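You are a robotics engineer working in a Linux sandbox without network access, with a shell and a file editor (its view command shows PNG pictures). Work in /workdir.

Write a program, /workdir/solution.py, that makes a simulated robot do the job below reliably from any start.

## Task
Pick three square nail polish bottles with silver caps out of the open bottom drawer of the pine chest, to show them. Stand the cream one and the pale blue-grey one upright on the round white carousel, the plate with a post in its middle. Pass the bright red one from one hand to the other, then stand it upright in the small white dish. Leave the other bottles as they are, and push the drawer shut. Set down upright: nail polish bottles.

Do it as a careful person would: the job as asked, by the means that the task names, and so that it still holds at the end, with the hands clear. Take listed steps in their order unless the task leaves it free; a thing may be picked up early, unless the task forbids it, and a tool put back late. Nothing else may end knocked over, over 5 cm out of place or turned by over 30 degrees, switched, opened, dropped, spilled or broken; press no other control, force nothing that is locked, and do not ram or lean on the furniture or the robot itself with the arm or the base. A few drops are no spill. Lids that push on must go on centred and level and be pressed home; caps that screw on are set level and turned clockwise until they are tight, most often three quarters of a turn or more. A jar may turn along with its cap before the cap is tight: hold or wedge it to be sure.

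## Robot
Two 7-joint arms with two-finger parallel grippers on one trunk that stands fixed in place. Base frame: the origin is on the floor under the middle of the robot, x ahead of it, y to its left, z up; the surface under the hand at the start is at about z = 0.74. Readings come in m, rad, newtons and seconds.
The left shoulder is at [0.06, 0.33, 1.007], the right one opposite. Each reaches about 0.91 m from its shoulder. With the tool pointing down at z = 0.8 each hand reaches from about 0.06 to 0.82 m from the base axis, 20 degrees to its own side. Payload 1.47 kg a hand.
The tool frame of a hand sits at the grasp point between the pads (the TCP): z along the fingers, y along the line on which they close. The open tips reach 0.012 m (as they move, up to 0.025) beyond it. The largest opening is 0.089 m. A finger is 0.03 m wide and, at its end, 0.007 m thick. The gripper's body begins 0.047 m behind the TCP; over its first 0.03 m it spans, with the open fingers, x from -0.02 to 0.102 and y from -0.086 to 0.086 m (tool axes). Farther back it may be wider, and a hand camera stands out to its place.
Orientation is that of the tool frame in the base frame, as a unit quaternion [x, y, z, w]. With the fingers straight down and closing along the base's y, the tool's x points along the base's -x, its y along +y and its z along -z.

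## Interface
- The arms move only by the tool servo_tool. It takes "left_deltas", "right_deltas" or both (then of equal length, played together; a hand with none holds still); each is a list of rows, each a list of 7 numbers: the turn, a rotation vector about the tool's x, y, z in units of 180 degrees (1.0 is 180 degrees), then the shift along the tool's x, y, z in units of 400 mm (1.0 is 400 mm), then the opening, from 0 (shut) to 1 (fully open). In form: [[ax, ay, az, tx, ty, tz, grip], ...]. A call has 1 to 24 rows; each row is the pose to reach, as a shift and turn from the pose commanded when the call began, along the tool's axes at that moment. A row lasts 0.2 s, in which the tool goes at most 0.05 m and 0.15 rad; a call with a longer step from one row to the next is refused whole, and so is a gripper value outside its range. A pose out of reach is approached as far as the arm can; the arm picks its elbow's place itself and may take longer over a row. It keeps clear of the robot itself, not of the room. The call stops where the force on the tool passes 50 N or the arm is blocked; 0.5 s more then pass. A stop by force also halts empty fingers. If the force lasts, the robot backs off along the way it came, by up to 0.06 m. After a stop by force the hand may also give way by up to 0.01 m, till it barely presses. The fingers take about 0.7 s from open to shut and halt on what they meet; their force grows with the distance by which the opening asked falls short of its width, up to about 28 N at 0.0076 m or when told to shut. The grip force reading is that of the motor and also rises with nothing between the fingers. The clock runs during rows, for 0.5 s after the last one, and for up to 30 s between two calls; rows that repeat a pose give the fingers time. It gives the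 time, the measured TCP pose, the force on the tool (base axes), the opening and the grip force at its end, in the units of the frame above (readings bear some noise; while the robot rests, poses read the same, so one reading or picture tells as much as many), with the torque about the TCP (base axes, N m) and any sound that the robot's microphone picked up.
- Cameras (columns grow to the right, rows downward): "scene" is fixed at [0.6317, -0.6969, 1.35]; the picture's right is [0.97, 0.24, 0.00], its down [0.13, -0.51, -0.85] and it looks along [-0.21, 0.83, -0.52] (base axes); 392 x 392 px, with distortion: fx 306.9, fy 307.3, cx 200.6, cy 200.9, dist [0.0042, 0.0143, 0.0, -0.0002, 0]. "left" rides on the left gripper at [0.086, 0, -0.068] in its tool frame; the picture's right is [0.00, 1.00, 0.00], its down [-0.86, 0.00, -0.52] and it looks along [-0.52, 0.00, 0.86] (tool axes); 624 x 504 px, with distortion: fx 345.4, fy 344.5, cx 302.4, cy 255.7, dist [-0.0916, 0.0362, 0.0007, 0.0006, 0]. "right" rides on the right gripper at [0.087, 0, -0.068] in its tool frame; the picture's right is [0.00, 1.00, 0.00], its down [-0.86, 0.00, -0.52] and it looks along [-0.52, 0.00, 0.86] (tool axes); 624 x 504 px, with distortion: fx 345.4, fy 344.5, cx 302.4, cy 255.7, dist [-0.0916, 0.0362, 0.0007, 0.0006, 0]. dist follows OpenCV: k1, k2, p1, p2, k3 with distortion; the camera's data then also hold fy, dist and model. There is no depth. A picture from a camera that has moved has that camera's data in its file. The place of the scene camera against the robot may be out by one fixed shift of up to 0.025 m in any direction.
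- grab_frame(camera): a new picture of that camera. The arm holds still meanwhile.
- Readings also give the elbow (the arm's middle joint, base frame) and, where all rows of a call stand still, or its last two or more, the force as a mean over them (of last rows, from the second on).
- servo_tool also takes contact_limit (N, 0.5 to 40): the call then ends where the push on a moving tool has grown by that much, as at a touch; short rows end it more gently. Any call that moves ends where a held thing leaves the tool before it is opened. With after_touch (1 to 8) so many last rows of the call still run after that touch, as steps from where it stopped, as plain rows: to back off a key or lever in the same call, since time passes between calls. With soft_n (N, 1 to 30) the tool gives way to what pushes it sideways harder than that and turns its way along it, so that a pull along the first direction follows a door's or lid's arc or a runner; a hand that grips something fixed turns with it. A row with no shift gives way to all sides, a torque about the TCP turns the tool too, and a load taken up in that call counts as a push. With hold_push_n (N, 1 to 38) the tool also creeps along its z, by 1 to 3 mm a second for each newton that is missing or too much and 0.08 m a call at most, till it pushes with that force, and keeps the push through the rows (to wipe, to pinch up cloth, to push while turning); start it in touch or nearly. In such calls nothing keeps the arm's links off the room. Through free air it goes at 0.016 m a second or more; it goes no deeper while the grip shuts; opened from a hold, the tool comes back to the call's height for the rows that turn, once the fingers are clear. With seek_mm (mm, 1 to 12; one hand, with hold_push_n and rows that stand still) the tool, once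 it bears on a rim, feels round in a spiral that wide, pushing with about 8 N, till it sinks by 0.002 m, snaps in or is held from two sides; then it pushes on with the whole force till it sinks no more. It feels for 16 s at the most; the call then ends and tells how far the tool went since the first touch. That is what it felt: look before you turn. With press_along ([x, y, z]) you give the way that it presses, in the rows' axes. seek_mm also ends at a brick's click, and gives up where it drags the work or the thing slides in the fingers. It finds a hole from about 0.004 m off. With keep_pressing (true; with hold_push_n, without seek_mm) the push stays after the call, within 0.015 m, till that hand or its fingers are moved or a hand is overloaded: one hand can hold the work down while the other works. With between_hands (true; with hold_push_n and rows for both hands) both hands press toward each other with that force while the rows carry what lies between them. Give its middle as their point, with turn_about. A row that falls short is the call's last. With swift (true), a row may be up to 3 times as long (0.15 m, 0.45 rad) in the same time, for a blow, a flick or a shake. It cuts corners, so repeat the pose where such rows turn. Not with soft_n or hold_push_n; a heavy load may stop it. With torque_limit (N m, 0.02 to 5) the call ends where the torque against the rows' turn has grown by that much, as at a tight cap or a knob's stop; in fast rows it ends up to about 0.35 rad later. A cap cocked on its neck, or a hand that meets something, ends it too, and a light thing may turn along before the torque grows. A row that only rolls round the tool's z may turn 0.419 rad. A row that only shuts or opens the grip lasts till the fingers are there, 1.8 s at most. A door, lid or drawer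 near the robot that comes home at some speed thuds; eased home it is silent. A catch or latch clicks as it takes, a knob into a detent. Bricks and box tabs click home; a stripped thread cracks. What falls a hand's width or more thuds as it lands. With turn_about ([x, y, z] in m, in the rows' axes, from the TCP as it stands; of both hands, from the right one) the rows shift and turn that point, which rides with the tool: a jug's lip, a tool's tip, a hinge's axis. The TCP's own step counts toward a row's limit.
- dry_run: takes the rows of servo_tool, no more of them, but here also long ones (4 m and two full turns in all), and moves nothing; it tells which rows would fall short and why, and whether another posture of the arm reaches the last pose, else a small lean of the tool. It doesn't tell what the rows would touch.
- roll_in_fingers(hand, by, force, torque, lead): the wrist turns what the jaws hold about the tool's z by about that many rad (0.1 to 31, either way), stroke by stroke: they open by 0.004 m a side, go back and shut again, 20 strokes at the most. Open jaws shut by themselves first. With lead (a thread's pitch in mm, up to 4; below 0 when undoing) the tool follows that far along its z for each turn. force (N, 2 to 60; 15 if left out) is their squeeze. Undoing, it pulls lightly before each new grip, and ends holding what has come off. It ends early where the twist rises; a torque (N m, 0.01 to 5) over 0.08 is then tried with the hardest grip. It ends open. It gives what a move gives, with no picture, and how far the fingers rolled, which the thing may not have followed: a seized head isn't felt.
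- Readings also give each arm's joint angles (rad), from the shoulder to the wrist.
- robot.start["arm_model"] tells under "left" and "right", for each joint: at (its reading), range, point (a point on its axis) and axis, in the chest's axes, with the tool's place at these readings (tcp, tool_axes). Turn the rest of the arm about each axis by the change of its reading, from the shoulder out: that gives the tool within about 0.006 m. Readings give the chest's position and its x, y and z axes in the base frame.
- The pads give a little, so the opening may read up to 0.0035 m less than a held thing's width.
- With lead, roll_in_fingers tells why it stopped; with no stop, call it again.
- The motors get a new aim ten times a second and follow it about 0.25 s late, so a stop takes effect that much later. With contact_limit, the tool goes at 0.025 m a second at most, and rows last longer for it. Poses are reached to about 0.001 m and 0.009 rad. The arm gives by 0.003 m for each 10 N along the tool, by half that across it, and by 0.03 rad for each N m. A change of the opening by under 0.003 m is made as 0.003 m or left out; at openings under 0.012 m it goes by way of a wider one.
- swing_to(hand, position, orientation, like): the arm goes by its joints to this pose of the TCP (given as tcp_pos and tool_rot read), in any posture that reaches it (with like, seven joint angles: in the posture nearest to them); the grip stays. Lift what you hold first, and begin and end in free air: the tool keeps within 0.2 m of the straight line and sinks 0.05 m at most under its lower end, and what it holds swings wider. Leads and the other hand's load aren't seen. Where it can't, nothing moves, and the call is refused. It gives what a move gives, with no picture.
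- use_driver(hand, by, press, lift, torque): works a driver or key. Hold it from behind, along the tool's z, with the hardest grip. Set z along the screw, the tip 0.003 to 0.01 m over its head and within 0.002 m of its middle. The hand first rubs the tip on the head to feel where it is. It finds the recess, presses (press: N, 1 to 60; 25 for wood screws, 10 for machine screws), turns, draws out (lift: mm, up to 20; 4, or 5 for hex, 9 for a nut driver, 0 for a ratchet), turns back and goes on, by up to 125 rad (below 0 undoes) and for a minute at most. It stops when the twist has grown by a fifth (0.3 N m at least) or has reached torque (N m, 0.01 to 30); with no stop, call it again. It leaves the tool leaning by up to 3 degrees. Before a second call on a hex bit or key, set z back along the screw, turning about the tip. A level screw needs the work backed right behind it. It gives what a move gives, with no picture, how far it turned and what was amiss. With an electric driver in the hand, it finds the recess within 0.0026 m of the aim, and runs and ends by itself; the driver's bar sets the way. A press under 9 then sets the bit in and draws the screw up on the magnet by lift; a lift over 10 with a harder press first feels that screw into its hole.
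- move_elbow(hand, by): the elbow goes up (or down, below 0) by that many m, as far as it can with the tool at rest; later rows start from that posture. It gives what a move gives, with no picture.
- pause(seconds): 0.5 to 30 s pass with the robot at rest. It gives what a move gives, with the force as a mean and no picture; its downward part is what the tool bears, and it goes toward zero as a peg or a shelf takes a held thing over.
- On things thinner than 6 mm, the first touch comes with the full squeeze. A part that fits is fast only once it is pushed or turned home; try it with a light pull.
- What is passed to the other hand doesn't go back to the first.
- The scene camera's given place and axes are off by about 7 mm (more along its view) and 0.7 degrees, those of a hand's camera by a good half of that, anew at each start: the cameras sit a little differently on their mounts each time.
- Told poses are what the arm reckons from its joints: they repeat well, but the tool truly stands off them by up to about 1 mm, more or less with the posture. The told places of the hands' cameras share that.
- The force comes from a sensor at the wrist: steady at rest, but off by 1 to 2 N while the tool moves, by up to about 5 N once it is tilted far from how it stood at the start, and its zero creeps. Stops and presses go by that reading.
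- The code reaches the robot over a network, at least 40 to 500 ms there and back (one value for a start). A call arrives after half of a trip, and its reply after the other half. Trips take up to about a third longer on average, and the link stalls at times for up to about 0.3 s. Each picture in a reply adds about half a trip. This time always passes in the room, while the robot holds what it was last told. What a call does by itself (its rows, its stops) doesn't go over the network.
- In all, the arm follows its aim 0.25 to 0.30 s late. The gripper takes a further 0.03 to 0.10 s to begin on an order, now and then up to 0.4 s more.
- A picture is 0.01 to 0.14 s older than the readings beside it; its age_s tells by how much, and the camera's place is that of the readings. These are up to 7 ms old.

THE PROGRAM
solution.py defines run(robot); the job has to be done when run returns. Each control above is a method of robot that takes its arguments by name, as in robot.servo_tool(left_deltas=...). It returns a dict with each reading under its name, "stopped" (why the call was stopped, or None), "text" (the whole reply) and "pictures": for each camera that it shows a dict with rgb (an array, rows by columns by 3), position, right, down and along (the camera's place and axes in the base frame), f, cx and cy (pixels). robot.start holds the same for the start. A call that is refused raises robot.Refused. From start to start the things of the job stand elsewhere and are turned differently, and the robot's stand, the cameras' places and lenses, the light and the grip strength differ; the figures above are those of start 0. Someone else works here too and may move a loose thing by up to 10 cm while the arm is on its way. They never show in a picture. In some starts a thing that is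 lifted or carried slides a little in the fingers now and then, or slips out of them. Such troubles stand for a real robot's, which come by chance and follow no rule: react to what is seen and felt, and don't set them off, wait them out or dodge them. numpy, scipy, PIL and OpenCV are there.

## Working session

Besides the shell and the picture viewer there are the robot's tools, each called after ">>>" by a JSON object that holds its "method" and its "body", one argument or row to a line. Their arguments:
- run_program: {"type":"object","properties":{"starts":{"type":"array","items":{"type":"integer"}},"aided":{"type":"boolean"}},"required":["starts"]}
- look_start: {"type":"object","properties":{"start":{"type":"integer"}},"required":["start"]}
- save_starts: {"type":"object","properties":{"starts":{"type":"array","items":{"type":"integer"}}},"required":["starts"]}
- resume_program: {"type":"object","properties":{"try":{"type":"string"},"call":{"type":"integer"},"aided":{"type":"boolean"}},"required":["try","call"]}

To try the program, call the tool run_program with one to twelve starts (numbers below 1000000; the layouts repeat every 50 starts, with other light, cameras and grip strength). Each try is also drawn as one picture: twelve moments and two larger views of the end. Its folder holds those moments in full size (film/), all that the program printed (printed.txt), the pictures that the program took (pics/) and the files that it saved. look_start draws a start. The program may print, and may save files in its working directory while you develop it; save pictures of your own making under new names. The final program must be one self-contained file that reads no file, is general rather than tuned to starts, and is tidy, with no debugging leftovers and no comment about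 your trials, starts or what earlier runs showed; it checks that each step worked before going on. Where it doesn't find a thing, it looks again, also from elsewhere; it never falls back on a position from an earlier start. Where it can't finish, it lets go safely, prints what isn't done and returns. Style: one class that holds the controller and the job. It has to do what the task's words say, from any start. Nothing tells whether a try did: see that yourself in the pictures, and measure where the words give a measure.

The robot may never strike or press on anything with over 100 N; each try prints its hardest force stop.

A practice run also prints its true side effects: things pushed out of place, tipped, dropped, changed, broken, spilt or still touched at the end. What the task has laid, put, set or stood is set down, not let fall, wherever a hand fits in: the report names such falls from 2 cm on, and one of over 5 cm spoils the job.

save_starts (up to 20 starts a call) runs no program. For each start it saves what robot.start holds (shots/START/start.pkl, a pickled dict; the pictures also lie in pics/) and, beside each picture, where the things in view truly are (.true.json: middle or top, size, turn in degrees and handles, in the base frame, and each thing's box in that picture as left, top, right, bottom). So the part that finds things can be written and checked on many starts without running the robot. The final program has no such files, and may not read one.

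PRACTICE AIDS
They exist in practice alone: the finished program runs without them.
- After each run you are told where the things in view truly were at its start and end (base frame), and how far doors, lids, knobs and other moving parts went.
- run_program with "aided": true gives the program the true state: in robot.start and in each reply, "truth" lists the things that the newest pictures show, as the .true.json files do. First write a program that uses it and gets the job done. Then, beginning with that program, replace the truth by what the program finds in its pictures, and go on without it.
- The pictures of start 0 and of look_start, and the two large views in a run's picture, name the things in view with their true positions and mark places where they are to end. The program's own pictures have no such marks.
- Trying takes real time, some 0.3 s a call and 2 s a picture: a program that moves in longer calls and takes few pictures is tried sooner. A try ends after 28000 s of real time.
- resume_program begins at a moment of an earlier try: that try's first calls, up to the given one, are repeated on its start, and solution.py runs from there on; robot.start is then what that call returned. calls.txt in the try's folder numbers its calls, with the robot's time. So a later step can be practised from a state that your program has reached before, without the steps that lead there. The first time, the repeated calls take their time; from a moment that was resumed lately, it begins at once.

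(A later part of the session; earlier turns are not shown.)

```bash
cd /workdir; cat -n dev/job.py | sed -n 400,760p
```

```text
   400	            share = (top[2] - depth - points[..., 2:]) / rays[..., 2:]
   401	            clear &= (share[..., 0] < 0) | (np.linalg.norm((points + share * rays - top)[..., :2], axis=-1) > self.CAP + 0.0015)
   402	        return clear
   403	
   404	    @staticmethod
   405	    def shade(logs):
   406	        """Redness, blueness and brightness, from the logarithms of colours."""
   407	        red, green, blue = np.moveaxis(logs, -1, 0)
   408	        bright = np.maximum(red, green)
   409	        return np.stack([np.tanh(red - green), np.exp(blue - bright) - np.exp(green - bright), bright], -1)
   410	
   411	    def likeness(self, colour, views, top, others=()):
   412	        """From 0 to 1, how much the bottle under a label looks like the silver-capped one of a colour."""
   413	        votes, streaks, collars = [], [], []
   414	        for view in views:
   415	            white = np.percentile(self.flatten(view, view.rgb, top, 0.005, 0.001)[0], 75, axis=(0, 1))
   416	            bands = (self.band(view, top, self.CAP, np.linspace(0.008, 0.024, 5), 1.0),
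   417	                     self.band(view, top, self.CAP, np.linspace(0.028, 0.036, 9), 0.6),
   418	                     self.band(view, top, 0.0112, np.linspace(0.038, 0.042, 5), 0.9))
   419	            cap, collar, shoulder = (np.log((self.sample(view.rgb, self.project(view, band)) + 2) / (white + 2))
   420	                                     for band in bands)
   421	            if not white.min() > 45 or np.isnan(shoulder).any():
   422	                continue
   423	            streaks.append(np.median(np.abs(np.diff(cap, 2, axis=1)).max(2).mean(1)))
   424	            collars.append(np.median(collar.mean(2), axis=1).min())
   425	            shade, clear = self.shade(shoulder), self.in_sight(view, bands[2], others)
   426	            votes.append([np.mean(clear * np.exp(-0.5 * (((shade - mean) / spread) ** 2).sum(-1)))
   427	                          for mean, spread in self.SHADES.values()])
   428	        if not votes or np.median(streaks) < 0.16 or min(collars) > -1.7:  # no mirror cap over a black collar
   429	            return 0
   430	        best = dict(zip(self.SHADES, np.max(votes, 0)))
   431	        return best[colour] if best[colour] == max(best.values()) else 0
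   432	
   433	    def spot_collar(self, view, foot, shifts):
   434	        """By its black collar: the one of these shifts from a foot at which a bottle stands upright, or None."""
   435	        top, shifts = foot + [0, 0, self.BOTTLE], shifts.reshape(3, -1).T
   436	        bands = (self.band(view, top, self.CAP, [depth], 0.7) + shifts[:, None] for depth in (0.026, 0.031, 0.037))
   437	        cap, collar, shoulder = (self.sample(view.grey, self.project(view, band)) for band in bands)
   438	        contrast = np.nan_to_num(np.percentile(np.minimum(cap, shoulder) - collar, 30, axis=1))
   439	        return shifts[contrast.argmax()] if contrast.max() > 0.4 else None
   440	
   441	    def find_bottle(self, colour):
   442	        """Looks over the drawer, and again from other places if need be; gives the lines of sight to the label."""
   443	        rounds = (((0.09, 0, 0.225, 12), (0.09, 0.07, 0.225, 12), (0.17, 0.06, 0.185, 22), (0.17, 0.12, 0.185, 22)),
   444	                  ((0.12, 0.14, 0.205, 15), (0.13, 0.03, 0.205, 15), (0.15, -0.03, 0.195, 22), (0.05, 0.1, 0.225, 8)))
   445	        middle = np.r_[self.carry(self.drawer, [0.15, 0, 0])[:2], self.DRAWER_FLOOR + self.BOTTLE]
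   446	        self.rise('left')
   447	        self.opening['left'] = 0
   448	        views = []
   449	        for places in rounds:
   450	            for *place, tilt in places:
   451	                views.append(self.look_from('left', self.drawer @ self.tool(place, tilt)))
   452	                self.drawer_out = self.drawer_out or self.spot_chest(views[-1])
   453	            labels = self.labels(views, middle, 0.15)
   454	            tops = [self.crossing(sights) for sights in labels]
   455	            scores = [self.likeness(colour, views, top, [other for other in tops if other is not top]) for top in tops]
   456	            if max(scores, default=0) > 0.28:
   457	                return labels[int(np.argmax(scores))]
   458	        raise RuntimeError(f'the {colour} bottle is not standing in the drawer')
   459	
   460	    def wall_beside(self, view, top):
   461	        """The way to the drawer's nearer side wall, and how far that is from a cap's middle."""
   462	        across = self.carry(np.linalg.inv(self.drawer), top)[1]
   463	        way, gap = self.drawer[:3, 1] * np.sign(across), self.WALL_SIDE - abs(across)
   464	        if gap < 0.04:
   465	            line = np.r_[top[:2], self.WALL_TOP] + gap * way + np.outer(np.linspace(-0.05, 0, 15), self.drawer[:3, 0])
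   466	            at = self.project(view, line)
   467	            per_mm = self.project(view, line + way / 1000) - at
   468	            scale = np.linalg.norm(per_mm, axis=1)
   469	            off, steepness = self.edges(view.grey, at, per_mm / scale[:, None], 24)
   470	            if np.median(steepness) > 0.08:
   471	                gap += np.median(off / scale) / 1000
   472	        return way, gap
   473	
   474	    # ------------------------------------------------------------------ handling bottles
   475	
   476	    def cap_grip(self, top, tilt, heading):
   477	        """The tool's pose with the top 14 mm of a cap between the fingertips."""
   478	        return self.level(top, heading) @ self.tool([-0.002, 0, 0], tilt) @ self.level([0, 0, 0.014 - self.TIP])
   479	
   480	    def spot_label(self, view, top, half):
   481	        found = self.discs(view, top, half, self.LABEL, 0.42)
   482	        if not found:
   483	            raise RuntimeError('the bottle is not standing where it should')
   484	        return found[0][1]
   485	
   486	    def pick(self, hand, colour, sights):
   487	        """Takes a standing bottle by its cap and lifts it out from among its neighbours."""
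   488	        top = self.crossing(sights)
   489	        heading = np.degrees(np.arctan2(self.drawer[1, 0], self.drawer[0, 0]))
   490	        for tilt in (25, 28, 31):
   491	            if self.in_reach(hand, [self.raised(self.cap_grip(top, tilt, heading), height) for height in (0.06, -0.006, 0.085)]):
   492	                break
   493	        self.opening[hand] = 0.026
   494	        self.go(hand, self.raised(self.cap_grip(top, tilt, heading), 0.08))
   495	        self.go(hand, self.raised(self.cap_grip(top, tilt, heading), 0.055))
   496	        view = self.look(hand)
   497	        seen = self.spot_label(view, top, 0.006)
   498	        if self.likeness(colour, [view], seen) < 0.18:
   499	            raise RuntimeError(f'from close by, the bottle is not the {colour} one')
   500	        if self.off_sight((view, seen), top) < 0.0025:
   501	            top = self.crossing(sights + [(view, seen)])
   502	        top = self.spot_label(view, top, 0.007)
   503	        way, gap = self.wall_beside(view, top)
   504	        self.reach_round(hand, top, tilt, heading, way, gap)
   505	        if not 0.014 < self.jaws(hand, 0) < 0.024:
   506	            self.jaws(hand, 0.026)
   507	            raise RuntimeError('the fingers did not close on the cap')
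   508	        self.load[hand] = np.linalg.inv(self.aim[hand]) @ self.level(top - [0, 0, self.BOTTLE], heading)
   509	        self.go(hand, self.raised(self.aim[hand], 0.09), 0.008)
   510	        self.go(hand, self.level([-0.05, 0, 0.065]) @ self.aim[hand], 0.02)
   511	
   512	    def reach_round(self, hand, top, tilt, heading, way, gap):
   513	        """Lowers the fingers round a cap. Beside a wall, one passes midway between the two, and less far down."""
   514	        play = np.clip((gap - self.CAP - self.FINGER) / 2, 0.0008, 0.003)
   515	        tight = play < 0.0025
   516	        if tight:
   517	            self.jaws(hand, 0.035)
   518	            self.jaws(hand, 2 * self.CAP + play + 0.003)
   519	        for nudge in (0, -0.0009, 0.0009, -0.0017):
   520	            sideways = way * (self.CAP + play + nudge - self.state[hand + '_width'] / 2)
   521	            self.go(hand, self.raised(self.cap_grip(top + sideways, tilt, heading), 0.035))
   522	            middle = (top + self.spot_label(self.look(hand), top, 0.004)) / 2
   523	            grip = self.cap_grip(middle + sideways, tilt, heading)
   524	            heights = np.r_[0.033, 0.032, np.linspace(0.029, 0 if tight else -0.006, 10)]
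   525	            self.play(hand, [self.raised(grip, height) for height in heights], contact_limit=4)
   526	            if self.aim[hand][2, 3] < grip[2, 3] + 0.004:
   527	                return
   528	            self.go(hand, self.raised(self.aim[hand], grip[2, 3] + 0.045 - self.aim[hand][2, 3]), 0.01)
   529	        raise RuntimeError('the fingers do not get down round the cap')
   530	
   531	    def holding(self, hand, foot, heading):
   532	        """The tool's pose that puts the held bottle's foot at a point."""
   533	        return self.level(foot, heading) @ np.linalg.inv(self.load[hand])
   534	
   535	    def hand_over(self):
   536	        """The left hand holds the bottle out by its cap, and the right one takes the body from the far side."""
   537	        foot, heading = np.array([0.33, -0.07, self.TABLE + 0.12]), -45
   538	        self.go('left', self.holding('left', foot + [0.04, 0, 0.09], heading))
   539	        self.go('left', self.holding('left', foot, heading), 0.02)
   540	        slide = self.spot_collar(self.look('left'), foot, np.mgrid[0:1, 0:1, -25:4] / 1000)
   541	        if slide is not None:
   542	            foot += slide
   543	        grip = self.level(foot, heading) @ self.tool([0, 0, 0.026], -55) @ self.level([0, 0, -0.012])
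   544	        ready = grip @ self.level([0, 0, -0.07])
   545	        self.opening['right'] = 0.06
   546	        self.go('right', ready)
   547	        if not self.glide('right', grip, 0.005, contact_limit=5) or not 0.027 < self.jaws('right', 0) < 0.046:
   548	            self.jaws('right', 0.06)
   549	            self.go('right', ready, 0.015)
   550	            self.park('right')
   551	            raise RuntimeError('the right hand did not get hold of the bottle')
   552	        self.load = {'left': None, 'right': np.linalg.inv(grip) @ self.level(foot, heading + 180)}
   553	        self.jaws('left', 0.04)
   554	        self.go('left', self.aim['left'] @ self.level([0, 0, -0.07]), 0.015)
   555	        self.park('left')
   556	
   557	    def approach(self, hand, middle, offset, headings):
   558	        """A spot beside a middle, and the first of the headings at which the hand can stand its bottle there."""
   559	        for heading in headings:
   560	            foot = self.carry(self.level(middle, heading), offset)
   561	            if self.in_reach(hand, [self.holding(hand, foot + [0, 0, height], heading) for height in (0.12, 0.03, -0.015)]):
   562	                return foot, heading
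   563	        raise RuntimeError(f'the {hand} hand cannot reach {np.round(middle, 3)}')
   564	
   565	    def hover(self, hand, foot, heading, height):
   566	        """Carries the held bottle level to above a spot, and down to a height over it."""
   567	        now = (self.aim[hand] @ self.load[hand])[:3, 3] - foot
   568	        if np.hypot(*now[:2]) > 0.01 and now[2] > height + 0.02:
   569	            self.go(hand, self.holding(hand, foot + [0, 0, now[2]], heading), 0.025)
   570	        self.go(hand, self.holding(hand, foot + [0, 0, height], heading), 0.02)
   571	
   572	    def touch_down(self, hand, foot, heading):
   573	        """Lowers the held bottle until it stands, lets it go, and draws the hand off it."""
   574	        for _ in range(3):
   575	            if self.glide(hand, self.holding(hand, foot - [0, 0, 0.015], heading), 0.003, contact_limit=3):
   576	                raise RuntimeError('nothing bears the bottle there')
   577	            height = (self.aim[hand] @ self.load[hand])[2, 3] - foot[2]
   578	            if height < 0.004:
   579	                break
   580	        if height > 0.024:  # more than it can have slid in the fingers
   581	            raise RuntimeError('something is in the way under the bottle')
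   582	        by_cap = self.state[hand + '_width'] < 0.025
   583	        self.load[hand] = None
   584	        self.jaws(hand, self.state[hand + '_width'] + 0.018)
   585	        self.go(hand, self.raised(self.aim[hand], 0.06) if by_cap else self.aim[hand] @ self.level([0, 0, -0.06]), 0.012)
   586	
   587	    def headings(self, name):
   588	        """The headings for setting a bottle on a plate, best first."""
   589	        if name == 'carousel':  # a second bottle goes across the post from the first
   590	            if not self.goal:
   591	                return [60, 45, 75, 30, 90, 15]
   592	            return [next(iter(self.goal.values()))[1] + turn for turn in (0, 8, -8, 15, -15)]
   593	        dish = self.place[name]
   594	        outline = [[-0.04, -0.075, 0], [-0.12, -0.055, 0], [-0.25, -0.05, 0]]
   595	
   596	        def cost(heading):  # easy for the arm, with the hand's outline clear of the drawer's front
   597	            depth = self.carry(np.linalg.inv(self.drawer) @ self.level(dish, heading), outline)[:, 0].max()
   598	            return abs(heading - self.bearing('right', dish) - 60) + 3000 * max(0, depth + 0.05)
   599	        return sorted(range(20, 150, 10), key=cost)
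   600	
   601	    def bring(self, colour, hand, name, offset):
   602	        """Carries the held bottle to just above its spot on a plate, following the plate if that has been moved."""
   603	        for _ in range(3):
   604	            middle = np.r_[self.place[name][:2], self.PLATES[name].floor]
   605	            goal = self.approach(hand, middle, offset, self.headings(name))
   606	            self.hover(hand, *goal, 0.12)
   607	            self.goal[colour] = goal
   608	            if name == 'dish' or self.still_there(name, self.look(hand)):  # from up here the hand hides the dish
   609	                self.hover(hand, *goal, 0.03)
   610	                if self.still_there(name, self.look(hand)):
   611	                    return
   612	            self.rise(hand)
   613	            self.find_plate(name, hand)
   614	        raise RuntimeError(f'the {name} does not stay where it is seen')
   615	
   616	    def put_aside(self, hand):
   617	        """Stands a bottle that cannot be brought to its place on a clear spot of the table."""
   618	        taken = np.array([*self.place.values(), *self.aside])
   619	        spots = [np.array([0.3, y * self.SIDE[hand], self.TABLE]) for y in np.arange(-0.08, 0.4, 0.02)]
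   620	        spot = max(spots, key=lambda spot: np.linalg.norm(taken - spot, axis=1).min())
   621	        self.rise(hand)
   622	        goal = self.approach(hand, spot, [0, 0, 0], self.bearing(hand, spot) + np.array([65, 80, 50, 95, 35]))
   623	        self.hover(hand, *goal, 0.03)
   624	        self.touch_down(hand, *goal)
   625	        self.aside.append(spot)
   626	        self.rise(hand)
   627	
   628	    # ------------------------------------------------------------------ the job
   629	
   630	    def survey(self):
   631	        views = [self.wake(hand) for hand in ('right', 'left')]
   632	        self.find_plate('dish', 'right', views)
   633	        self.park('right')
   634	        self.find_plate('carousel', 'left', views)
   635	        self.find_drawer()
   636	
   637	    def show(self, colour, hand, name, offset):
   638	        """Takes a bottle from wherever it has got to so far onto its plate, and sees that it stands there."""
   639	        if colour not in self.goal and all(load is None for load in self.load.values()):
   640	            self.pick('left', colour, self.find_bottle(colour))
   641	        if self.load['left'] is not None:
   642	            self.rise('left')
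   643	            if hand == 'right':
   644	                self.hand_over()
   645	        if self.load[hand] is not None:
   646	            self.bring(colour, hand, name, offset)
   647	            self.touch_down(hand, *self.goal[colour])
   648	        view = self.look(hand)
   649	        standing = self.spot_collar(view, self.goal[colour][0], np.mgrid[-20:21, -20:21, 0:1] / 1000) is not None
   650	        if not (standing and self.still_there(name, view)):
   651	            self.glide(hand, self.aim[hand] @ self.level([0, 0, -0.025]), 0.012)
   652	            raise RuntimeError(f'the bottle is not seen standing on the {name}')
   653	        self.rise(hand)
   654	
   655	    def shut_drawer(self):
   656	        """Pushes the drawer's front beside its knob with the shut fingertips, and eases it home."""
   657	        def pushing(depth):
   658	            return self.drawer @ self.tool([depth - 0.0096, 0.06, 0.108], 50) @ self.level([0, 0, -self.TIP])
   659	
   660	        def push(depth, step, force):
   661	            self.glide('left', pushing(depth), step, contact_limit=force)
   662	            return (self.aim['left'] - pushing(0))[:3, 3] @ self.drawer[:3, 0]
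   663	
   664	        self.park('right')
   665	        self.rise('left')
   666	        self.opening['left'] = 0
   667	        self.go('left', self.raised(pushing(-0.04), 0.12))
   668	        self.go('left', pushing(-0.02))
   669	        depth = push(0.02, 0.003, 2)
   670	        home = (depth if depth < 0.015 else 0) + (self.drawer_out or self.LONGEST_RUN)
   671	        for force in (22, 32, 40):
   672	            if depth < home - 0.025:
   673	                depth = push(home - 0.012, 0.005, force)
   674	        for force in (14, 20, 30, 40):
   675	            before, depth = depth, push(depth + 0.022, 0.001, force)
   676	            if home - 0.008 < depth < before + 0.002:
   677	                break
   678	        self.go('left', pushing(depth - 0.04))
   679	        self.go('left', self.raised(pushing(depth - 0.1), 0.08))
   680	        if self.drawer_out and depth < home - 0.008:
   681	            raise RuntimeError(f'the drawer sticks {home - depth:.3f} m short of shut')
   682	
   683	    def attempt(self, title, step):
   684	        """Does a step, and takes it up again after a setback."""
   685	        for _ in range(5):
   686	            try:
   687	                step()
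   688	                return True
   689	            except (RuntimeError, ValueError, self.robot.Refused) as trouble:
   690	                print(f'Setback ({title}): {trouble}')
   691	        print(f'Not done: {title}')
   692	        return False
   693	
   694	    def free_hands(self):
   695	        """Sets down what the hands still hold, and tells whether both are free."""
   696	        for hand in self.SIDE:
   697	            if self.load[hand] is not None:
   698	                self.attempt(f'set down what the {hand} hand holds', partial(self.put_aside, hand))
   699	        return all(load is None for load in self.load.values())
   700	
   701	    def run(self):
   702	        steps = {
   703	            'stand the cream bottle on the carousel': partial(self.show, 'cream', 'left', 'carousel', [-0.028, 0.038, 0]),
   704	            'stand the blue-grey bottle on it too': partial(self.show, 'blue-grey', 'left', 'carousel', [-0.028, -0.038, 0]),
   705	            'pass the red bottle on and stand it in the dish': partial(self.show, 'red', 'right', 'dish', [0, 0, 0]),
   706	            'shut the drawer': self.shut_drawer}
   707	        able = self.attempt('find the drawer, the carousel and the dish', self.survey)
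   708	        for title, step in steps.items():
   709	            if able:
   710	                self.attempt(title, step)
   711	                able = self.free_hands()
   712	            else:
   713	                print(f'Not done: {title}')
   714	        for hand in self.SIDE:
   715	            self.attempt(f'take the {hand} hand clear', partial(self.park, hand))
   716	
   717	
   718	def run(robot):
   719	    PolishShow(robot).run()
```

```bash
cd /workdir; python3 - <<'E'
import glob,re,collections
for d in sorted(glob.glob('runs/01[012]_start*'), key=lambda s:int(s.split('start')[1])%50):
    best={}
    last=None
    for l in open(d+'/log.txt'):
        m=re.match(r'\S+ (\S+) ([lr]) (\[.*?\]) F .* q (\[.*?\])',l)
        if not m: continue
        q=eval(m[4]); ph=m[1].split('/')[-1] if 'shut' in m[1] else m[1].split('/')[0]
        if ph not in best or q[3]<best[ph][0]: best[ph]=(q[3],eval(m[3]))
    oor=sum('out of reach' in l for l in open(d+'/log.txt'))
    print(d[5:],oor,{k:v for k,v in best.items() if v[0]<1.15})
E
```

```text
012_start100 0 {'find_bottle': (0.7, [0.6697, -0.049, 1.0019]), 'pick': (0.7, [0.784, 0.0236, 0.9686]), 'reach_round': (0.9, [0.783, 0.0251, 0.9225]), 'jaws': (1.0, [0.7824, 0.0254, 0.881])}
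011_start50 0 {'jaws': (1.0, [0.7832, 0.0247, 0.8853]), 'find_bottle': (0.8, [0.6648, -0.0463, 1.0019]), 'pick': (0.8, [0.7823, 0.0251, 0.9661]), 'reach_round': (0.9, [0.7821, 0.0261, 0.921])}
010_start0 0 {'jaws': (1.0, [0.7826, 0.0249, 0.8857]), 'find_bottle': (0.9, [0.658, -0.044, 1.0026]), 'pick': (0.8, [0.7813, 0.026, 0.966]), 'reach_round': (0.9, [0.783, 0.0256, 0.9202])}
012_start101 2 {'shut_drawer': (0.5, [0.7961, 0.1108, 0.9009])}
011_start51 0 {'pick': (1.1, [0.7834, 0.1234, 0.9656])}
010_start1 0 {'pick': (1.1, [0.7832, 0.1235, 0.9676])}
011_start52 0 {}
012_start102 0 {}
010_start2 0 {}
012_start103 0 {}
011_start53 0 {}
010_start3 0 {}
010_start4 0 {'find_bottle': (0.9, [0.6141, -0.1014, 1.0001]), 'pick': (1.0, [0.7319, -0.0255, 0.9645]), 'reach_round': (1.1, [0.733, -0.0255, 0.9202]), 'jaws': (1.1, [0.7336, -0.0261, 0.8856])}
012_start104 0 {'jaws': (1.1, [0.7341, -0.0251, 0.8796]), 'pick': (1.0, [0.7326, -0.0246, 0.9655]), 'rise': (1.0, [0.7342, -0.0248, 0.9602]), 'find_bottle': (0.9, [0.6133, -0.1007, 1.0018]), 'reach_round': (1.1, [0.7351, -0.0255, 0.9213])}
010_start5 0 {}
010_start6 0 {}
010_start7 0 {}
012_start107 0 {}
011_start8 0 {}
011_start58 0 {}
011_start108 0 {}
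010_start10 0 {}
011_start111 0 {}
011_start61 0 {}
010_start14 0 {}
011_start67 0 {}
011_start17 0 {}
011_start117 0 {}
010_start18 0 {}
010_start19 0 {'pick': (1.0, [0.7812, 0.075, 0.9668]), 'reach_round': (1.1, [0.7806, 0.0743, 0.9242])}
```

View /workdir/runs/012_start102/film.png

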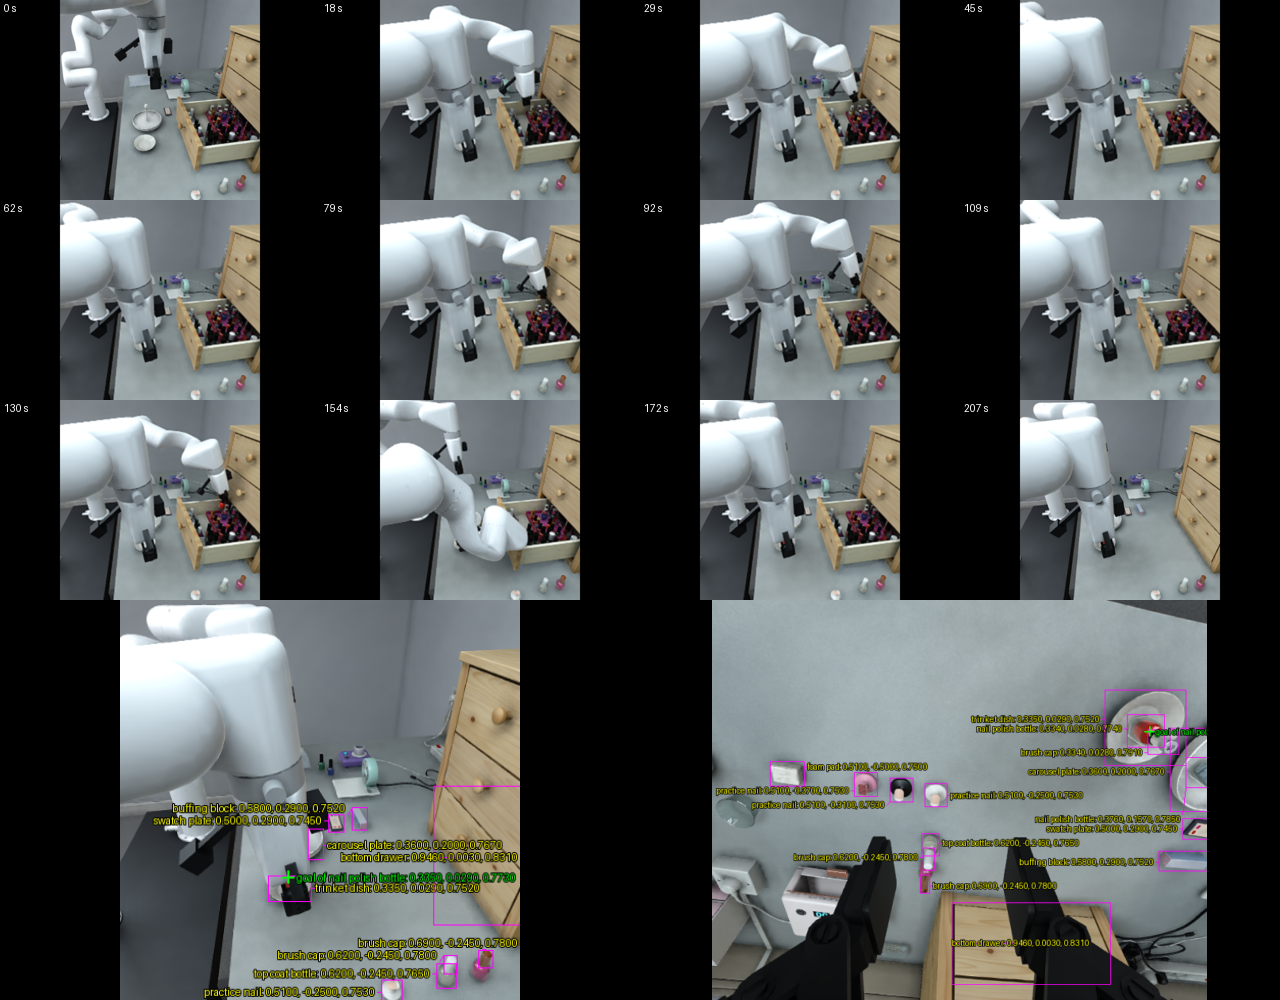

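```bash
cd /workdir; cat dev/hook.py; grep shut_drawer runs/010_start1/log.txt runs/011_start51/log.txt runs/012_start100/log.txt runs/012_start104/log.txt| cut -c1-190; diff <(sed -n '/def shut_drawer/,/def attempt/p' dev/job_v1.py) <(sed -n '/def shut_drawer/,/def attempt/p' dev/job.py)
```

```text
# ---- development hook
import pickle as _pk, inspect as _ins, traceback as _tb
class _Spy:
    def __init__(s, robot):
        s._r = robot; s.start = robot.start; s.Refused = robot.Refused; s.f = open('log.txt', 'w'); s.n = 0; s.tl = []; s.st = dict(robot.start); s.job = None
        _pk.dump(robot.start, open('start.pkl', 'wb'))
    def __getattr__(s, name):
        def call(**kw):
            who = [f.function for f in _ins.stack(0)[1:9] if f.function not in ('play', 'glide', '<genexpr>', 'look', 'look_from', 'go', 'attempt', 'run', 'in_reach', '<listcomp>', '<lambda>')]
            rep = getattr(s._r, name)(**kw); s.st.update(rep)
            st = {k: v for k, v in s.st.items() if k.startswith(('left', 'right', 'time'))}
            if name == 'grab_frame':
                s.n += 1; rep['st'] = st; rep['told'] = s.job.told_mount; rep['mount'] = dict(s.job.mount); rep['drawer'] = s.job.drawer
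                _pk.dump(rep, open(f'look{s.n:02d}_{who[0]}_{kw["camera"]}.pkl', 'wb')); print('  look', s.n, who[0], file=s.f, flush=True)
            elif name == 'dry_run':
                if 'fall short' in rep['text']: print('  dry', who[0], rep['text'][:200].replace('\n', ' '), file=s.f, flush=True)
            else:
                h = kw.get('hand') or ('left' if 'left_deltas' in kw else 'right')
                ex = [l[:90] for l in rep['text'].split('\n') if not l.startswith(('left_', 'right_', 'chest', 'time_s', 'stopped in')) and 'joints allow' not in l]
                stop = rep['stopped'] or ''
                print('%5.1f' % rep['time_s'], '/'.join(who[:2]), h[0], rep[h + '_tcp_pos'], 'F', rep[h + '_ft_force'], 'w', rep[h + '_width'], 'TOUCH' if 'as was asked' in stop else stop[:90], 'q', [round(q, 1) for q in rep[h + '_joint angles']], ex or '', file=s.f, flush=True)
                if 'truth' in s.st:
                    s.tl.append((rep['time_s'], st, s.st['truth'])); _pk.dump(s.tl, open('truthlog.pkl', 'wb'))
            return rep
        return call
def run(robot):
    spy = _Spy(robot); job = PolishShow(spy); spy.job = job
    for nm in ('likeness', 'wall_beside', 'spot_label', 'spot_chest', 'spot_plate', 'fit_mount', 'spot_collar'):
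        def wrap(f, nm=nm):
            def g(*a, **k):
                r = f(*a, **k)
                if nm != 'likeness' or r > 0.05: print('    ', nm, np.round(r, 4).tolist() if isinstance(r, (float, np.ndarray)) else r, file=spy.f, flush=True)
                return r
            return g
        setattr(job, nm, wrap(getattr(job, nm)))
    d0 = job.discs
    def discs(view, middle, half, radius, least, wall=0):
        r = d0(view, middle, half, radius, least, wall)
        if radius > 0.02 and half < 0.1:
            rr = d0(view, middle, half, radius, 0.05, wall); print('     ring', radius, [(round(float(a), 2), np.round((b - middle) * 1000).tolist()) for a, b in rr], file=spy.f, flush=True)
        return r
    job.discs = discs
    FAULT(job, spy)
    job.run()
def FAULT(job, spy): pass
runs/010_start1/log.txt:162.6 shut_drawer l [0.5094, 0.1135, 1.0221] F [-0.5, 0.2, 0.9] w 0.0  q [-0.2, -0.4, 0.7, 2.5, -0.8, 0.2, -1.9] 
runs/010_start1/log.txt:164.6 shut_drawer l [0.5291, 0.1146, 0.9008] F [-0.3, 0.7, 0.4] w 0.0  q [-1.2, -0.8, 1.5, 2.5, -1.1, -0.3, -1.3] 
runs/010_start1/log.txt:167.2 push/shut_drawer l [0.5493, 0.114, 0.901] F [-1.0, 0.1, 0.8] w 0.0 TOUCH q [-1.3, -0.8, 1.6, 2.4, -1.1, -0.3, -1.3] 
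runs/010_start1/log.txt:172.6 push/shut_drawer l [0.6583, 0.1139, 0.9008] F [-10.7, 2.6, 2.1] w 0.0  q [-1.9, -0.6, 2.1, 2.0, -1.2, -0.2, -1.4] 
runs/010_start1/log.txt:178.2 push/shut_drawer l [0.7743, 0.114, 0.9006] F [-11.5, 1.9, 1.2] w 0.0  q [-2.6, -0.7, 2.8, 1.6, -0.9, 0.1, -1.9] 
runs/010_start1/log.txt:179.5 push/shut_drawer l [0.791, 0.1137, 0.9009] F [-11.4, 2.4, 1.6] w 0.0  q [-2.6, -0.7, 2.8, 1.6, -0.7, 0.1, -2.1] 
runs/010_start1/log.txt:183.8 push/shut_drawer l [0.8026, 0.1137, 0.9008] F [-3.9, 1.5, 1.4] w 0.0 TOUCH q [-2.6, -0.8, 2.8, 1.5, -0.6, 0.1, -2.2] 
runs/010_start1/log.txt:186.1 push/shut_drawer l [0.8025, 0.1133, 0.901] F [-2.6, 0.5, 1.8] w 0.0 TOUCH q [-2.6, -0.8, 2.8, 1.5, -0.6, 0.1, -2.1] 
runs/010_start1/log.txt:187.6 shut_drawer l [0.7622, 0.1134, 0.9015] F [0.0, 0.0, 0.3] w 0.0  q [-2.4, -0.7, 2.6, 1.7, -0.7, -0.0, -2.0] 
runs/010_start1/log.txt:189.4 shut_drawer l [0.7024, 0.1136, 0.9802] F [-0.5, 0.1, -0.1] w 0.0  q [-2.2, -0.4, 2.5, 1.9, -0.8, 0.1, -2.0] 
runs/011_start51/log.txt:154.9 shut_drawer l [0.5066, 0.1115, 1.0216] F [-0.1, -0.3, -0.6] w 0.0  q [-0.2, -0.4, 0.6, 2.5, -0.8, 0.2, -1.9] 
runs/011_start51/log.txt:156.9 shut_drawer l [0.5278, 0.1118, 0.9011] F [0.1, -0.4, -0.4] w 0.0  q [-1.2, -0.8, 1.5, 2.5, -1.2, -0.4, -1.2] 
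runs/011_start51/log.txt:159.7 push/shut_drawer l [0.5502, 0.1116, 0.901] F [-0.5, -0.3, -0.1] w 0.0 TOUCH q [-1.3, -0.8, 1.5, 2.4, -1.2, -0.4, -1.2] 
runs/011_start51/log.txt:165.1 push/shut_drawer l [0.6602, 0.1116, 0.9017] F [-9.7, 1.5, 2.1] w 0.0  q [-1.9, -0.6, 2.1, 2.0, -1.4, -0.2, -1.2] 
runs/011_start51/log.txt:170.4 push/shut_drawer l [0.7769, 0.1117, 0.9021] F [-10.4, 1.5, 2.3] w 0.0  q [-2.6, -0.7, 2.8, 1.6, -0.9, 0.0, -1.9] 
runs/011_start51/log.txt:171.7 push/shut_drawer l [0.7881, 0.1118, 0.9022] F [-11.0, 1.3, 2.3] w 0.0  q [-2.6, -0.7, 2.8, 1.6, -0.8, 0.0, -2.0] 
runs/011_start51/log.txt:176.8 push/shut_drawer l [0.803, 0.112, 0.9018] F [-3.1, -0.2, 0.6] w 0.0 TOUCH q [-2.6, -0.8, 2.8, 1.5, -0.6, 0.0, -2.2] 
runs/011_start51/log.txt:179.3 push/shut_drawer l [0.803, 0.1121, 0.9021] F [-3.1, -0.2, -0.2] w 0.0 TOUCH q [-2.6, -0.8, 2.8, 1.5, -0.6, 0.1, -2.2] 
runs/011_start51/log.txt:180.7 shut_drawer l [0.7635, 0.1128, 0.9009] F [0.1, -0.4, -0.5] w 0.0  q [-2.4, -0.7, 2.6, 1.7, -0.6, -0.0, -2.1] 
runs/011_start51/log.txt:182.7 shut_drawer l [0.7039, 0.1124, 0.9805] F [0.1, -0.6, -0.5] w 0.0  q [-2.2, -0.4, 2.5, 1.9, -0.7, 0.1, -2.1] 
runs/012_start100/log.txt:191.4 park/shut_drawer r [0.3396, -0.2494, 1.07] F [0.0, 0.2, -0.3] w 0.0512  q [0.5, -0.7, -0.1, 2.4, -0.1, 1.4, -2.9] 
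runs/012_start100/log.txt:194.6 shut_drawer l [0.51, 0.0088, 1.0206] F [0.5, -0.1, 0.4] w 0.0  q [-0.1, -0.1, 0.8, 2.2, -1.0, 0.5, -1.6] 
runs/012_start100/log.txt:196.7 shut_drawer l [0.531, 0.009, 0.8998] F [0.0, 0.4, 0.4] w 0.0  q [-0.1, 0.3, 0.8, 2.2, -1.7, 0.7, -1.1] 
runs/012_start100/log.txt:199.3 push/shut_drawer l [0.5498, 0.0085, 0.9005] F [-0.2, -0.1, 0.5] w 0.0 TOUCH q [-0.1, 0.3, 0.8, 2.2, -1.7, 0.7, -1.1] 
runs/012_start100/log.txt:204.8 push/shut_drawer l [0.6593, 0.0088, 0.9005] F [-10.4, 3.7, 3.0] w 0.0  q [-0.1, 0.6, 0.7, 1.8, -1.7, 0.7, -1.3] 
runs/012_start100/log.txt:210.3 push/shut_drawer l [0.778, 0.0087, 0.9006] F [-10.9, 2.5, 1.6] w 0.0  q [0.0, 0.9, 0.7, 1.3, -1.6, 0.7, -1.7] 
runs/012_start100/log.txt:211.6 push/shut_drawer l [0.7892, 0.0084, 0.9003] F [-11.0, 3.1, 1.8] w 0.0  q [0.0, 1.0, 0.7, 1.3, -1.6, 0.7, -1.7] 
runs/012_start100/log.txt:216.5 push/shut_drawer l [0.8029, 0.0089, 0.9006] F [-1.9, -0.7, 1.0] w 0.0 TOUCH q [0.1, 1.0, 0.7, 1.2, -1.6, 0.7, -1.8] 
runs/012_start100/log.txt:219.0 push/shut_drawer l [0.8029, 0.0096, 0.9006] F [-3.6, -0.1, 0.6] w 0.0 TOUCH q [0.1, 1.0, 0.7, 1.2, -1.6, 0.7, -1.8] 
runs/012_start100/log.txt:220.4 shut_drawer l [0.7635, 0.0116, 0.9007] F [0.0, 0.8, 0.5] w 0.0  q [0.0, 0.9, 0.7, 1.4, -1.6, 0.7, -1.6] 
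runs/012_start100/log.txt:222.3 shut_drawer l [0.7019, 0.0109, 0.9798] F [0.2, 0.4, 0.1] w 0.0  q [-0.1, 0.6, 0.7, 1.7, -1.5, 0.7, -1.6] 
runs/012_start104/log.txt:356.9 park/shut_drawer r [0.3396, -0.2506, 1.0703] F [0.2, -0.1, -0.5] w 0.0516  q [0.5, -0.7, -0.2, 2.4, -0.1, 1.4, -2.9] 
runs/012_start104/log.txt:360.4 shut_drawer l [0.4539, -0.041, 1.0211] F [-0.8, 0.0, -0.4] w 0.0  q [-0.3, -0.2, 1.1, 2.2, -0.9, 0.6, -1.6] 
runs/012_start104/log.txt:362.6 shut_drawer l [0.474, -0.0417, 0.9011] F [-0.5, -0.1, -0.4] w 0.0  q [-0.2, 0.4, 1.2, 2.2, -1.6, 0.9, -1.1] 
runs/012_start104/log.txt:365.9 push/shut_drawer l [0.4996, -0.0412, 0.9012] F [-0.9, 0.0, -0.4] w 0.0 TOUCH q [-0.2, 0.4, 1.1, 2.2, -1.7, 0.9, -1.1] 
runs/012_start104/log.txt:371.5 push/shut_drawer l [0.6087, -0.0415, 0.9012] F [-11.9, 4.2, 1.4] w 0.0  q [-0.1, 0.7, 1.0, 1.9, -1.8, 0.9, -1.3] 
runs/012_start104/log.txt:377.1 push/shut_drawer l [0.7258, -0.0416, 0.9013] F [-11.9, 3.6, -0.3] w 0.0  q [0.0, 0.9, 0.9, 1.4, -1.8, 0.9, -1.6] 
runs/012_start104/log.txt:378.6 push/shut_drawer l [0.738, -0.0414, 0.9014] F [-12.2, 3.1, 0.1] w 0.0  q [0.0, 1.0, 0.9, 1.4, -1.7, 0.9, -1.6] 
runs/012_start104/log.txt:383.9 push/shut_drawer l [0.7529, -0.0411, 0.9031] F [-5.8, 2.0, 1.6] w 0.0 TOUCH q [0.0, 1.0, 0.9, 1.3, -1.7, 0.8, -1.6] ['heard: thud']
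runs/012_start104/log.txt:386.7 push/shut_drawer l [0.7529, -0.0408, 0.9031] F [-5.2, 2.0, 0.9] w 0.0 TOUCH q [0.0, 1.0, 0.8, 1.3, -1.7, 0.8, -1.6] 
runs/012_start104/log.txt:388.3 shut_drawer l [0.7134, -0.0393, 0.9] F [-0.6, -0.1, -0.7] w 0.0  q [0.0, 0.9, 0.8, 1.5, -1.7, 0.8, -1.5] 
runs/012_start104/log.txt:390.3 shut_drawer l [0.6527, -0.0388, 0.9798] F [-0.6, -0.2, -0.5] w 0.0  q [-0.1, 0.6, 1.0, 1.7, -1.6, 0.9, -1.5] 
9a10
>         self.park('right')
15,16c16,17
<         home = depth + self.drawer_out
<         for force in (22, 40, 40):
---
>         home = (depth if depth < 0.015 else 0) + (self.drawer_out or self.LONGEST_RUN)
>         for force in (22, 32, 40):
25c26
<         if depth < home - 0.008:
---
>         if self.drawer_out and depth < home - 0.008:
28c29
<     def attempt(self, title, step, *details, tries=4):
---
>     def attempt(self, title, step):
```

```bash
cd /workdir; cat dev/tl.py; python3 dev/tl.py runs/012_start102; grep -v "^[0-9.]* [a-z_/]* [lr] \[" runs/012_start102/log.txt | cut -c1-200 | head -60
```

```text
import pickle,sys,numpy as np
from scipy.spatial.transform import Rotation as Rot
def events(d):
    tl=pickle.load(open(d+'/truthlog.pkl','rb')); out=[]
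    big=lambda T:[t for t in T if t['name']=='nail polish bottle' and t['size'][0]>0.032]
    B=big(tl[0][2])[:3]; dish=[t for t in tl[0][2] if t['name']=='trinket dish'][0]
    cur=[np.array(t['centre']) for t in B+[dish]]; key=[('world',c,0) for c in cur]
    for time,st,T in tl:
        C=big(T)
        for i in range(4):
            cand=C if i<3 else [t for t in T if t['name']=='trinket dish']
            if not cand: continue
            k=key[i]; pred=k[1] if k[0]=='world' else np.array(st[k[0]+'_tcp_pos'])+Rot.from_quat(st[k[0]+'_tool_rot']).apply(k[1])
            if i<3:
                cand=[t for t in cand[:3] if abs(t['size'][2]-B[i]['size'][2])<0.001 and not any(j!=i and np.linalg.norm(np.array(t['centre'])-cur[j])<0.004 for j in range(3))]
                if not cand: continue
            t=min(cand,key=lambda t:np.linalg.norm(t['centre']-pred)); c=np.array(t['centre'])
            n=('world',c,t['tilt'])
            for h in('left','right'):
                l=Rot.from_quat(st[h+'_tool_rot']).inv().apply(c-st[h+'_tcp_pos'])
                if i<3 and np.linalg.norm(l)<0.09 and st[h+'_finger_force']>5 and st[h+'_width']>0.01: n=(h,l,t['tilt']); break
            cur[i]=c
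            if n[0]!=k[0] or np.linalg.norm(n[1]-k[1])>0.003 or abs(n[2]-k[2])>3:
                odd=n[0]==k[0] or (n[0]=='world' and st[k[0]+'_width']<0.01)
                out.append((odd,'%.1f'%time,'CBRD'[i],n[0],np.round(n[1]*1000,1),'tilt',n[2],'was',k[0],np.round(k[1]*1000,1))); key[i]=n
    return out
if __name__=='__main__':
    for d in sys.argv[1:]:
        print(d)
        for e in events(d):
            if e[0] or len(sys.argv)==2: print('   ',*e[1:])
runs/012_start102
    33.7 C left [18.4 -0.1 54.7] tilt 0 was world [716. 125. 827.]
    33.7 B left [-14.6  -8.2  69.1] tilt 0 was world [752. 117. 828.]
    33.7 R left [ -2.7 -49.1  63.5] tilt 0 was world [739.  75. 828.]
    37.2 B world [752. 116. 828.] tilt 0 was left [-14.6  -8.2  69.1]
    37.2 R world [739.  75. 828.] tilt 0 was left [ -2.7 -49.1  63.5]
    50.6 C left [18.6  0.2 54.1] tilt 53 was left [18.4 -0.1 54.7]
    54.5 C left [18.6  0.4 54.3] tilt 0 was left [18.6  0.2 54.1]
    63.5 C world [311. 194. 784.] tilt 0 was left [18.6  0.4 54.3]
    86.8 B left [17.1 -0.4 50.2] tilt 0 was world [752. 116. 828.]
    86.8 R left [ 28.9 -41.4  44.7] tilt 0 was world [739.  75. 828.]
    90.2 R world [739.  75. 828.] tilt 0 was left [ 28.9 -41.4  44.7]
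    104.8 B world [376. 157. 785.] tilt 0 was left [17.1 -0.4 50.2]
    127.0 R left [16.3 -0.4 50.3] tilt 0 was world [739.  75. 828.]
    148.3 R right [-0.9 -0.2  9.5] tilt 0 was left [16.3 -0.4 50.3]
    162.6 R world [334.  28. 774.] tilt 0 was right [-0.9 -0.2  9.5]
fault car
  0.9 jaws/wake r [0.3858, -0.0682, 1.1583] F [0.1, 0.0, 0.0] w 0.0889  q [0.6, -0.2, 0.1, 1.7, 0.0, 1.6, -2.5] 
  2.9 wake/survey r [0.3398, -0.1991, 1.0501] F [-0.4, 0.7, 0.3] w 0.0889  q [0.5, -0.2, -0.1, 2.0, 0.1, 1.8, -2.8] 
  4.5 wake/survey r [0.3399, -0.2004, 1.05] F [-0.4, 0.9, 0.1] w 0.0889  q [0.5, -0.2, -0.1, 2.0, 0.1, 1.8, -2.8] 
  look 1 wake
     fit_mount True
  5.6 jaws/wake l [0.4241, 0.3149, 1.0912] F [-0.2, -0.1, 0.0] w 0.0889  q [1.4, -0.8, -0.9, 2.0, -0.6, 1.7, -2.5] 
  7.4 wake/survey l [0.3401, 0.2003, 1.0497] F [-0.4, 0.3, -0.3] w 0.0889  q [0.6, -0.2, -0.3, 2.0, 0.2, 1.8, -2.7] 
  8.2 wake/survey l [0.3403, 0.2005, 1.05] F [-0.4, 0.2, -0.3] w 0.0889  q [0.6, -0.2, -0.3, 2.0, 0.2, 1.8, -2.7] 
  look 2 wake
     fit_mount True
     spot_plate [0.334, 0.03, 0.764]
 11.0 park/survey r [0.3404, -0.2498, 1.0695] F [-0.2, -0.3, 0.2] w 0.0889  q [0.5, -0.7, -0.1, 2.4, -0.1, 1.4, -2.9] 
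     spot_plate [0.3582, 0.1999, 0.776]
 13.8 find_drawer/survey l [0.36, 0.0294, 1.1002] F [-0.1, 0.3, 0.0] w 0.0  q [0.7, -0.3, 0.1, 2.0, -0.1, 1.3, -2.3] 
  look 3 find_drawer
 17.6 find_bottle/show l [0.6143, 0.0043, 1.0014] F [0.0, 0.0, 0.2] w 0.0  q [0.6, 0.4, -0.0, 1.4, -0.1, 1.1, -2.5] 
  look 4 find_bottle
     spot_chest 0.255
 19.4 find_bottle/show l [0.614, 0.0739, 1.0025] F [-0.4, 0.1, 0.2] w 0.0  q [0.5, 0.3, -0.0, 1.6, -0.1, 1.1, -2.6] 
  look 5 find_bottle
 21.4 find_bottle/show l [0.6943, 0.0635, 0.9626] F [-0.1, 0.0, 0.3] w 0.0  q [0.5, 0.5, -0.1, 1.5, -0.2, 0.8, -2.6] 
  look 6 find_bottle
 23.1 find_bottle/show l [0.6943, 0.1233, 0.9637] F [-0.3, -0.4, 0.4] w 0.0  q [0.4, 0.4, -0.1, 1.6, -0.1, 0.7, -2.7] 
  look 7 find_bottle
     likeness 0.8824
 25.3 pick/show l [0.7092, 0.1247, 0.9637] F [-0.1, 0.1, 0.6] w 0.0259  q [0.4, 0.4, -0.1, 1.6, -0.2, 0.7, -2.7] 
 26.3 pick/show l [0.7092, 0.1252, 0.9383] F [0.0, 0.1, 0.1] w 0.0259  q [0.4, 0.5, -0.1, 1.6, -0.2, 0.6, -2.7] 
  look 8 pick
     spot_label [0.7166, 0.1246, 0.8732]
     likeness 0.8027
     spot_label [0.7162, 0.1246, 0.8735]
     wall_beside (array([0., 1., 0.]), np.float64(0.027241598721780474))
 27.5 jaws/reach_round l [0.7091, 0.125, 0.9388] F [-0.1, -0.1, 0.4] w 0.0347  q [0.4, 0.5, -0.1, 1.7, -0.2, 0.6, -2.7] 
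 28.5 jaws/reach_round l [0.7091, 0.125, 0.9388] F [-0.1, 0.2, 0.6] w 0.0248  q [0.4, 0.5, -0.1, 1.7, -0.2, 0.6, -2.7] 
 29.5 reach_round/pick l [0.7106, 0.1235, 0.9199] F [-0.1, -0.2, 0.1] w 0.0248  q [0.4, 0.5, -0.1, 1.7, -0.2, 0.6, -2.7] 
  look 9 reach_round
     spot_label [0.7158, 0.1246, 0.8735]
 32.7 reach_round/pick l [0.7095, 0.124, 0.8844] F [-0.1, -0.1, 0.6] w 0.0248  q [0.5, 0.5, -0.1, 1.7, -0.2, 0.5, -2.7] 
 33.7 jaws/pick l [0.7094, 0.1241, 0.8843] F [0.0, 0.0, 0.4] w 0.0178  q [0.5, 0.5, -0.1, 1.7, -0.2, 0.5, -2.7] 
 37.2 pick/show l [0.7094, 0.1235, 0.9739] F [-0.2, 0.0, -0.5] w 0.0178  q [0.4, 0.4, -0.1, 1.6, -0.2, 0.7, -2.7] 
 39.2 pick/show l [0.6589, 0.123, 1.0389] F [0.1, 0.0, -0.4] w 0.0178  q [0.5, 0.2, -0.1, 1.7, -0.2, 0.8, -2.7] 
 43.3 hover/bring l [0.3276, 0.2367, 1.0386] F [0.1, -0.5, -1.1] w 0.0178  q [0.5, -0.7, 0.1, 2.5, -0.4, 1.4, -1.4] 
 45.1 hover/bring l [0.3285, 0.2373, 0.9621] F [0.1, -0.4, -1.2] w 0.0178  q [0.5, -0.6, 0.1, 2.7, -0.4, 1.2, -1.3] 
  look 10 bring
     ring 0.084 [(0.15, [7.0, 7.0, 0.0])]
 47.1 rise/bring l [0.3282, 0.237, 1.0207] F [-0.1, -0.5, -1.3] w 0.0178  q [0.5, -0.7, 0.1, 2.5, -0.4, 1.4, -1.4] 
     spot_plate None
 50.6 find_plate/bring l [0.3599, 0.2013, 1.0511] F [-0.3, 0.0, -1.1] w 0.0178  q [0.8, -0.2, -0.5, 2.0, 0.2, 1.8, -2.6] 
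  look 11 find_plate
     spot_plate [0.3583, 0.1999, 0.776]
 54.5 hover/bring l [0.3081, 0.1883, 1.079] F [0.2, -0.3, -0.9] w 0.0178  q [0.6, -0.6, 0.2, 2.3, -0.3, 1.6, -1.3] 
 56.7 hover/bring l [0.3083, 0.1886, 0.9611] F [0.0, -0.2, -0.9] w 0.0178  q [0.6, -0.6, 0.2, 2.6, -0.3, 1.2, -1.2] 
  look 12 bring
     ring 0.084 [(0.86, [-1.0, -5.0, 0.0])]
 58.9 hover/bring l [0.3077, 0.1893, 0.8723] F [0.0, -0.4, -0.8] w 0.0178  q [0.6, -0.4, 0.2, 2.8, -0.4, 1.0, -1.0] 
  look 13 bring
     ring 0.084 [(0.73, [-5.0, -4.0, 0.0])]
 62.5 touch_down/show l [0.3087, 0.1891, 0.8407] F [0.1, -0.5, 0.1] w 0.0178 TOUCH q [0.6, -0.3, 0.2, 2.8, -0.5, 0.8, -1.0] 
 63.5 jaws/touch_down l [0.3087, 0.1891, 0.8407] F [0.1, -0.4, -0.4] w 0.036  q [0.6, -0.3, 0.2, 2.8, -0.5, 0.8, -1.0] 
```

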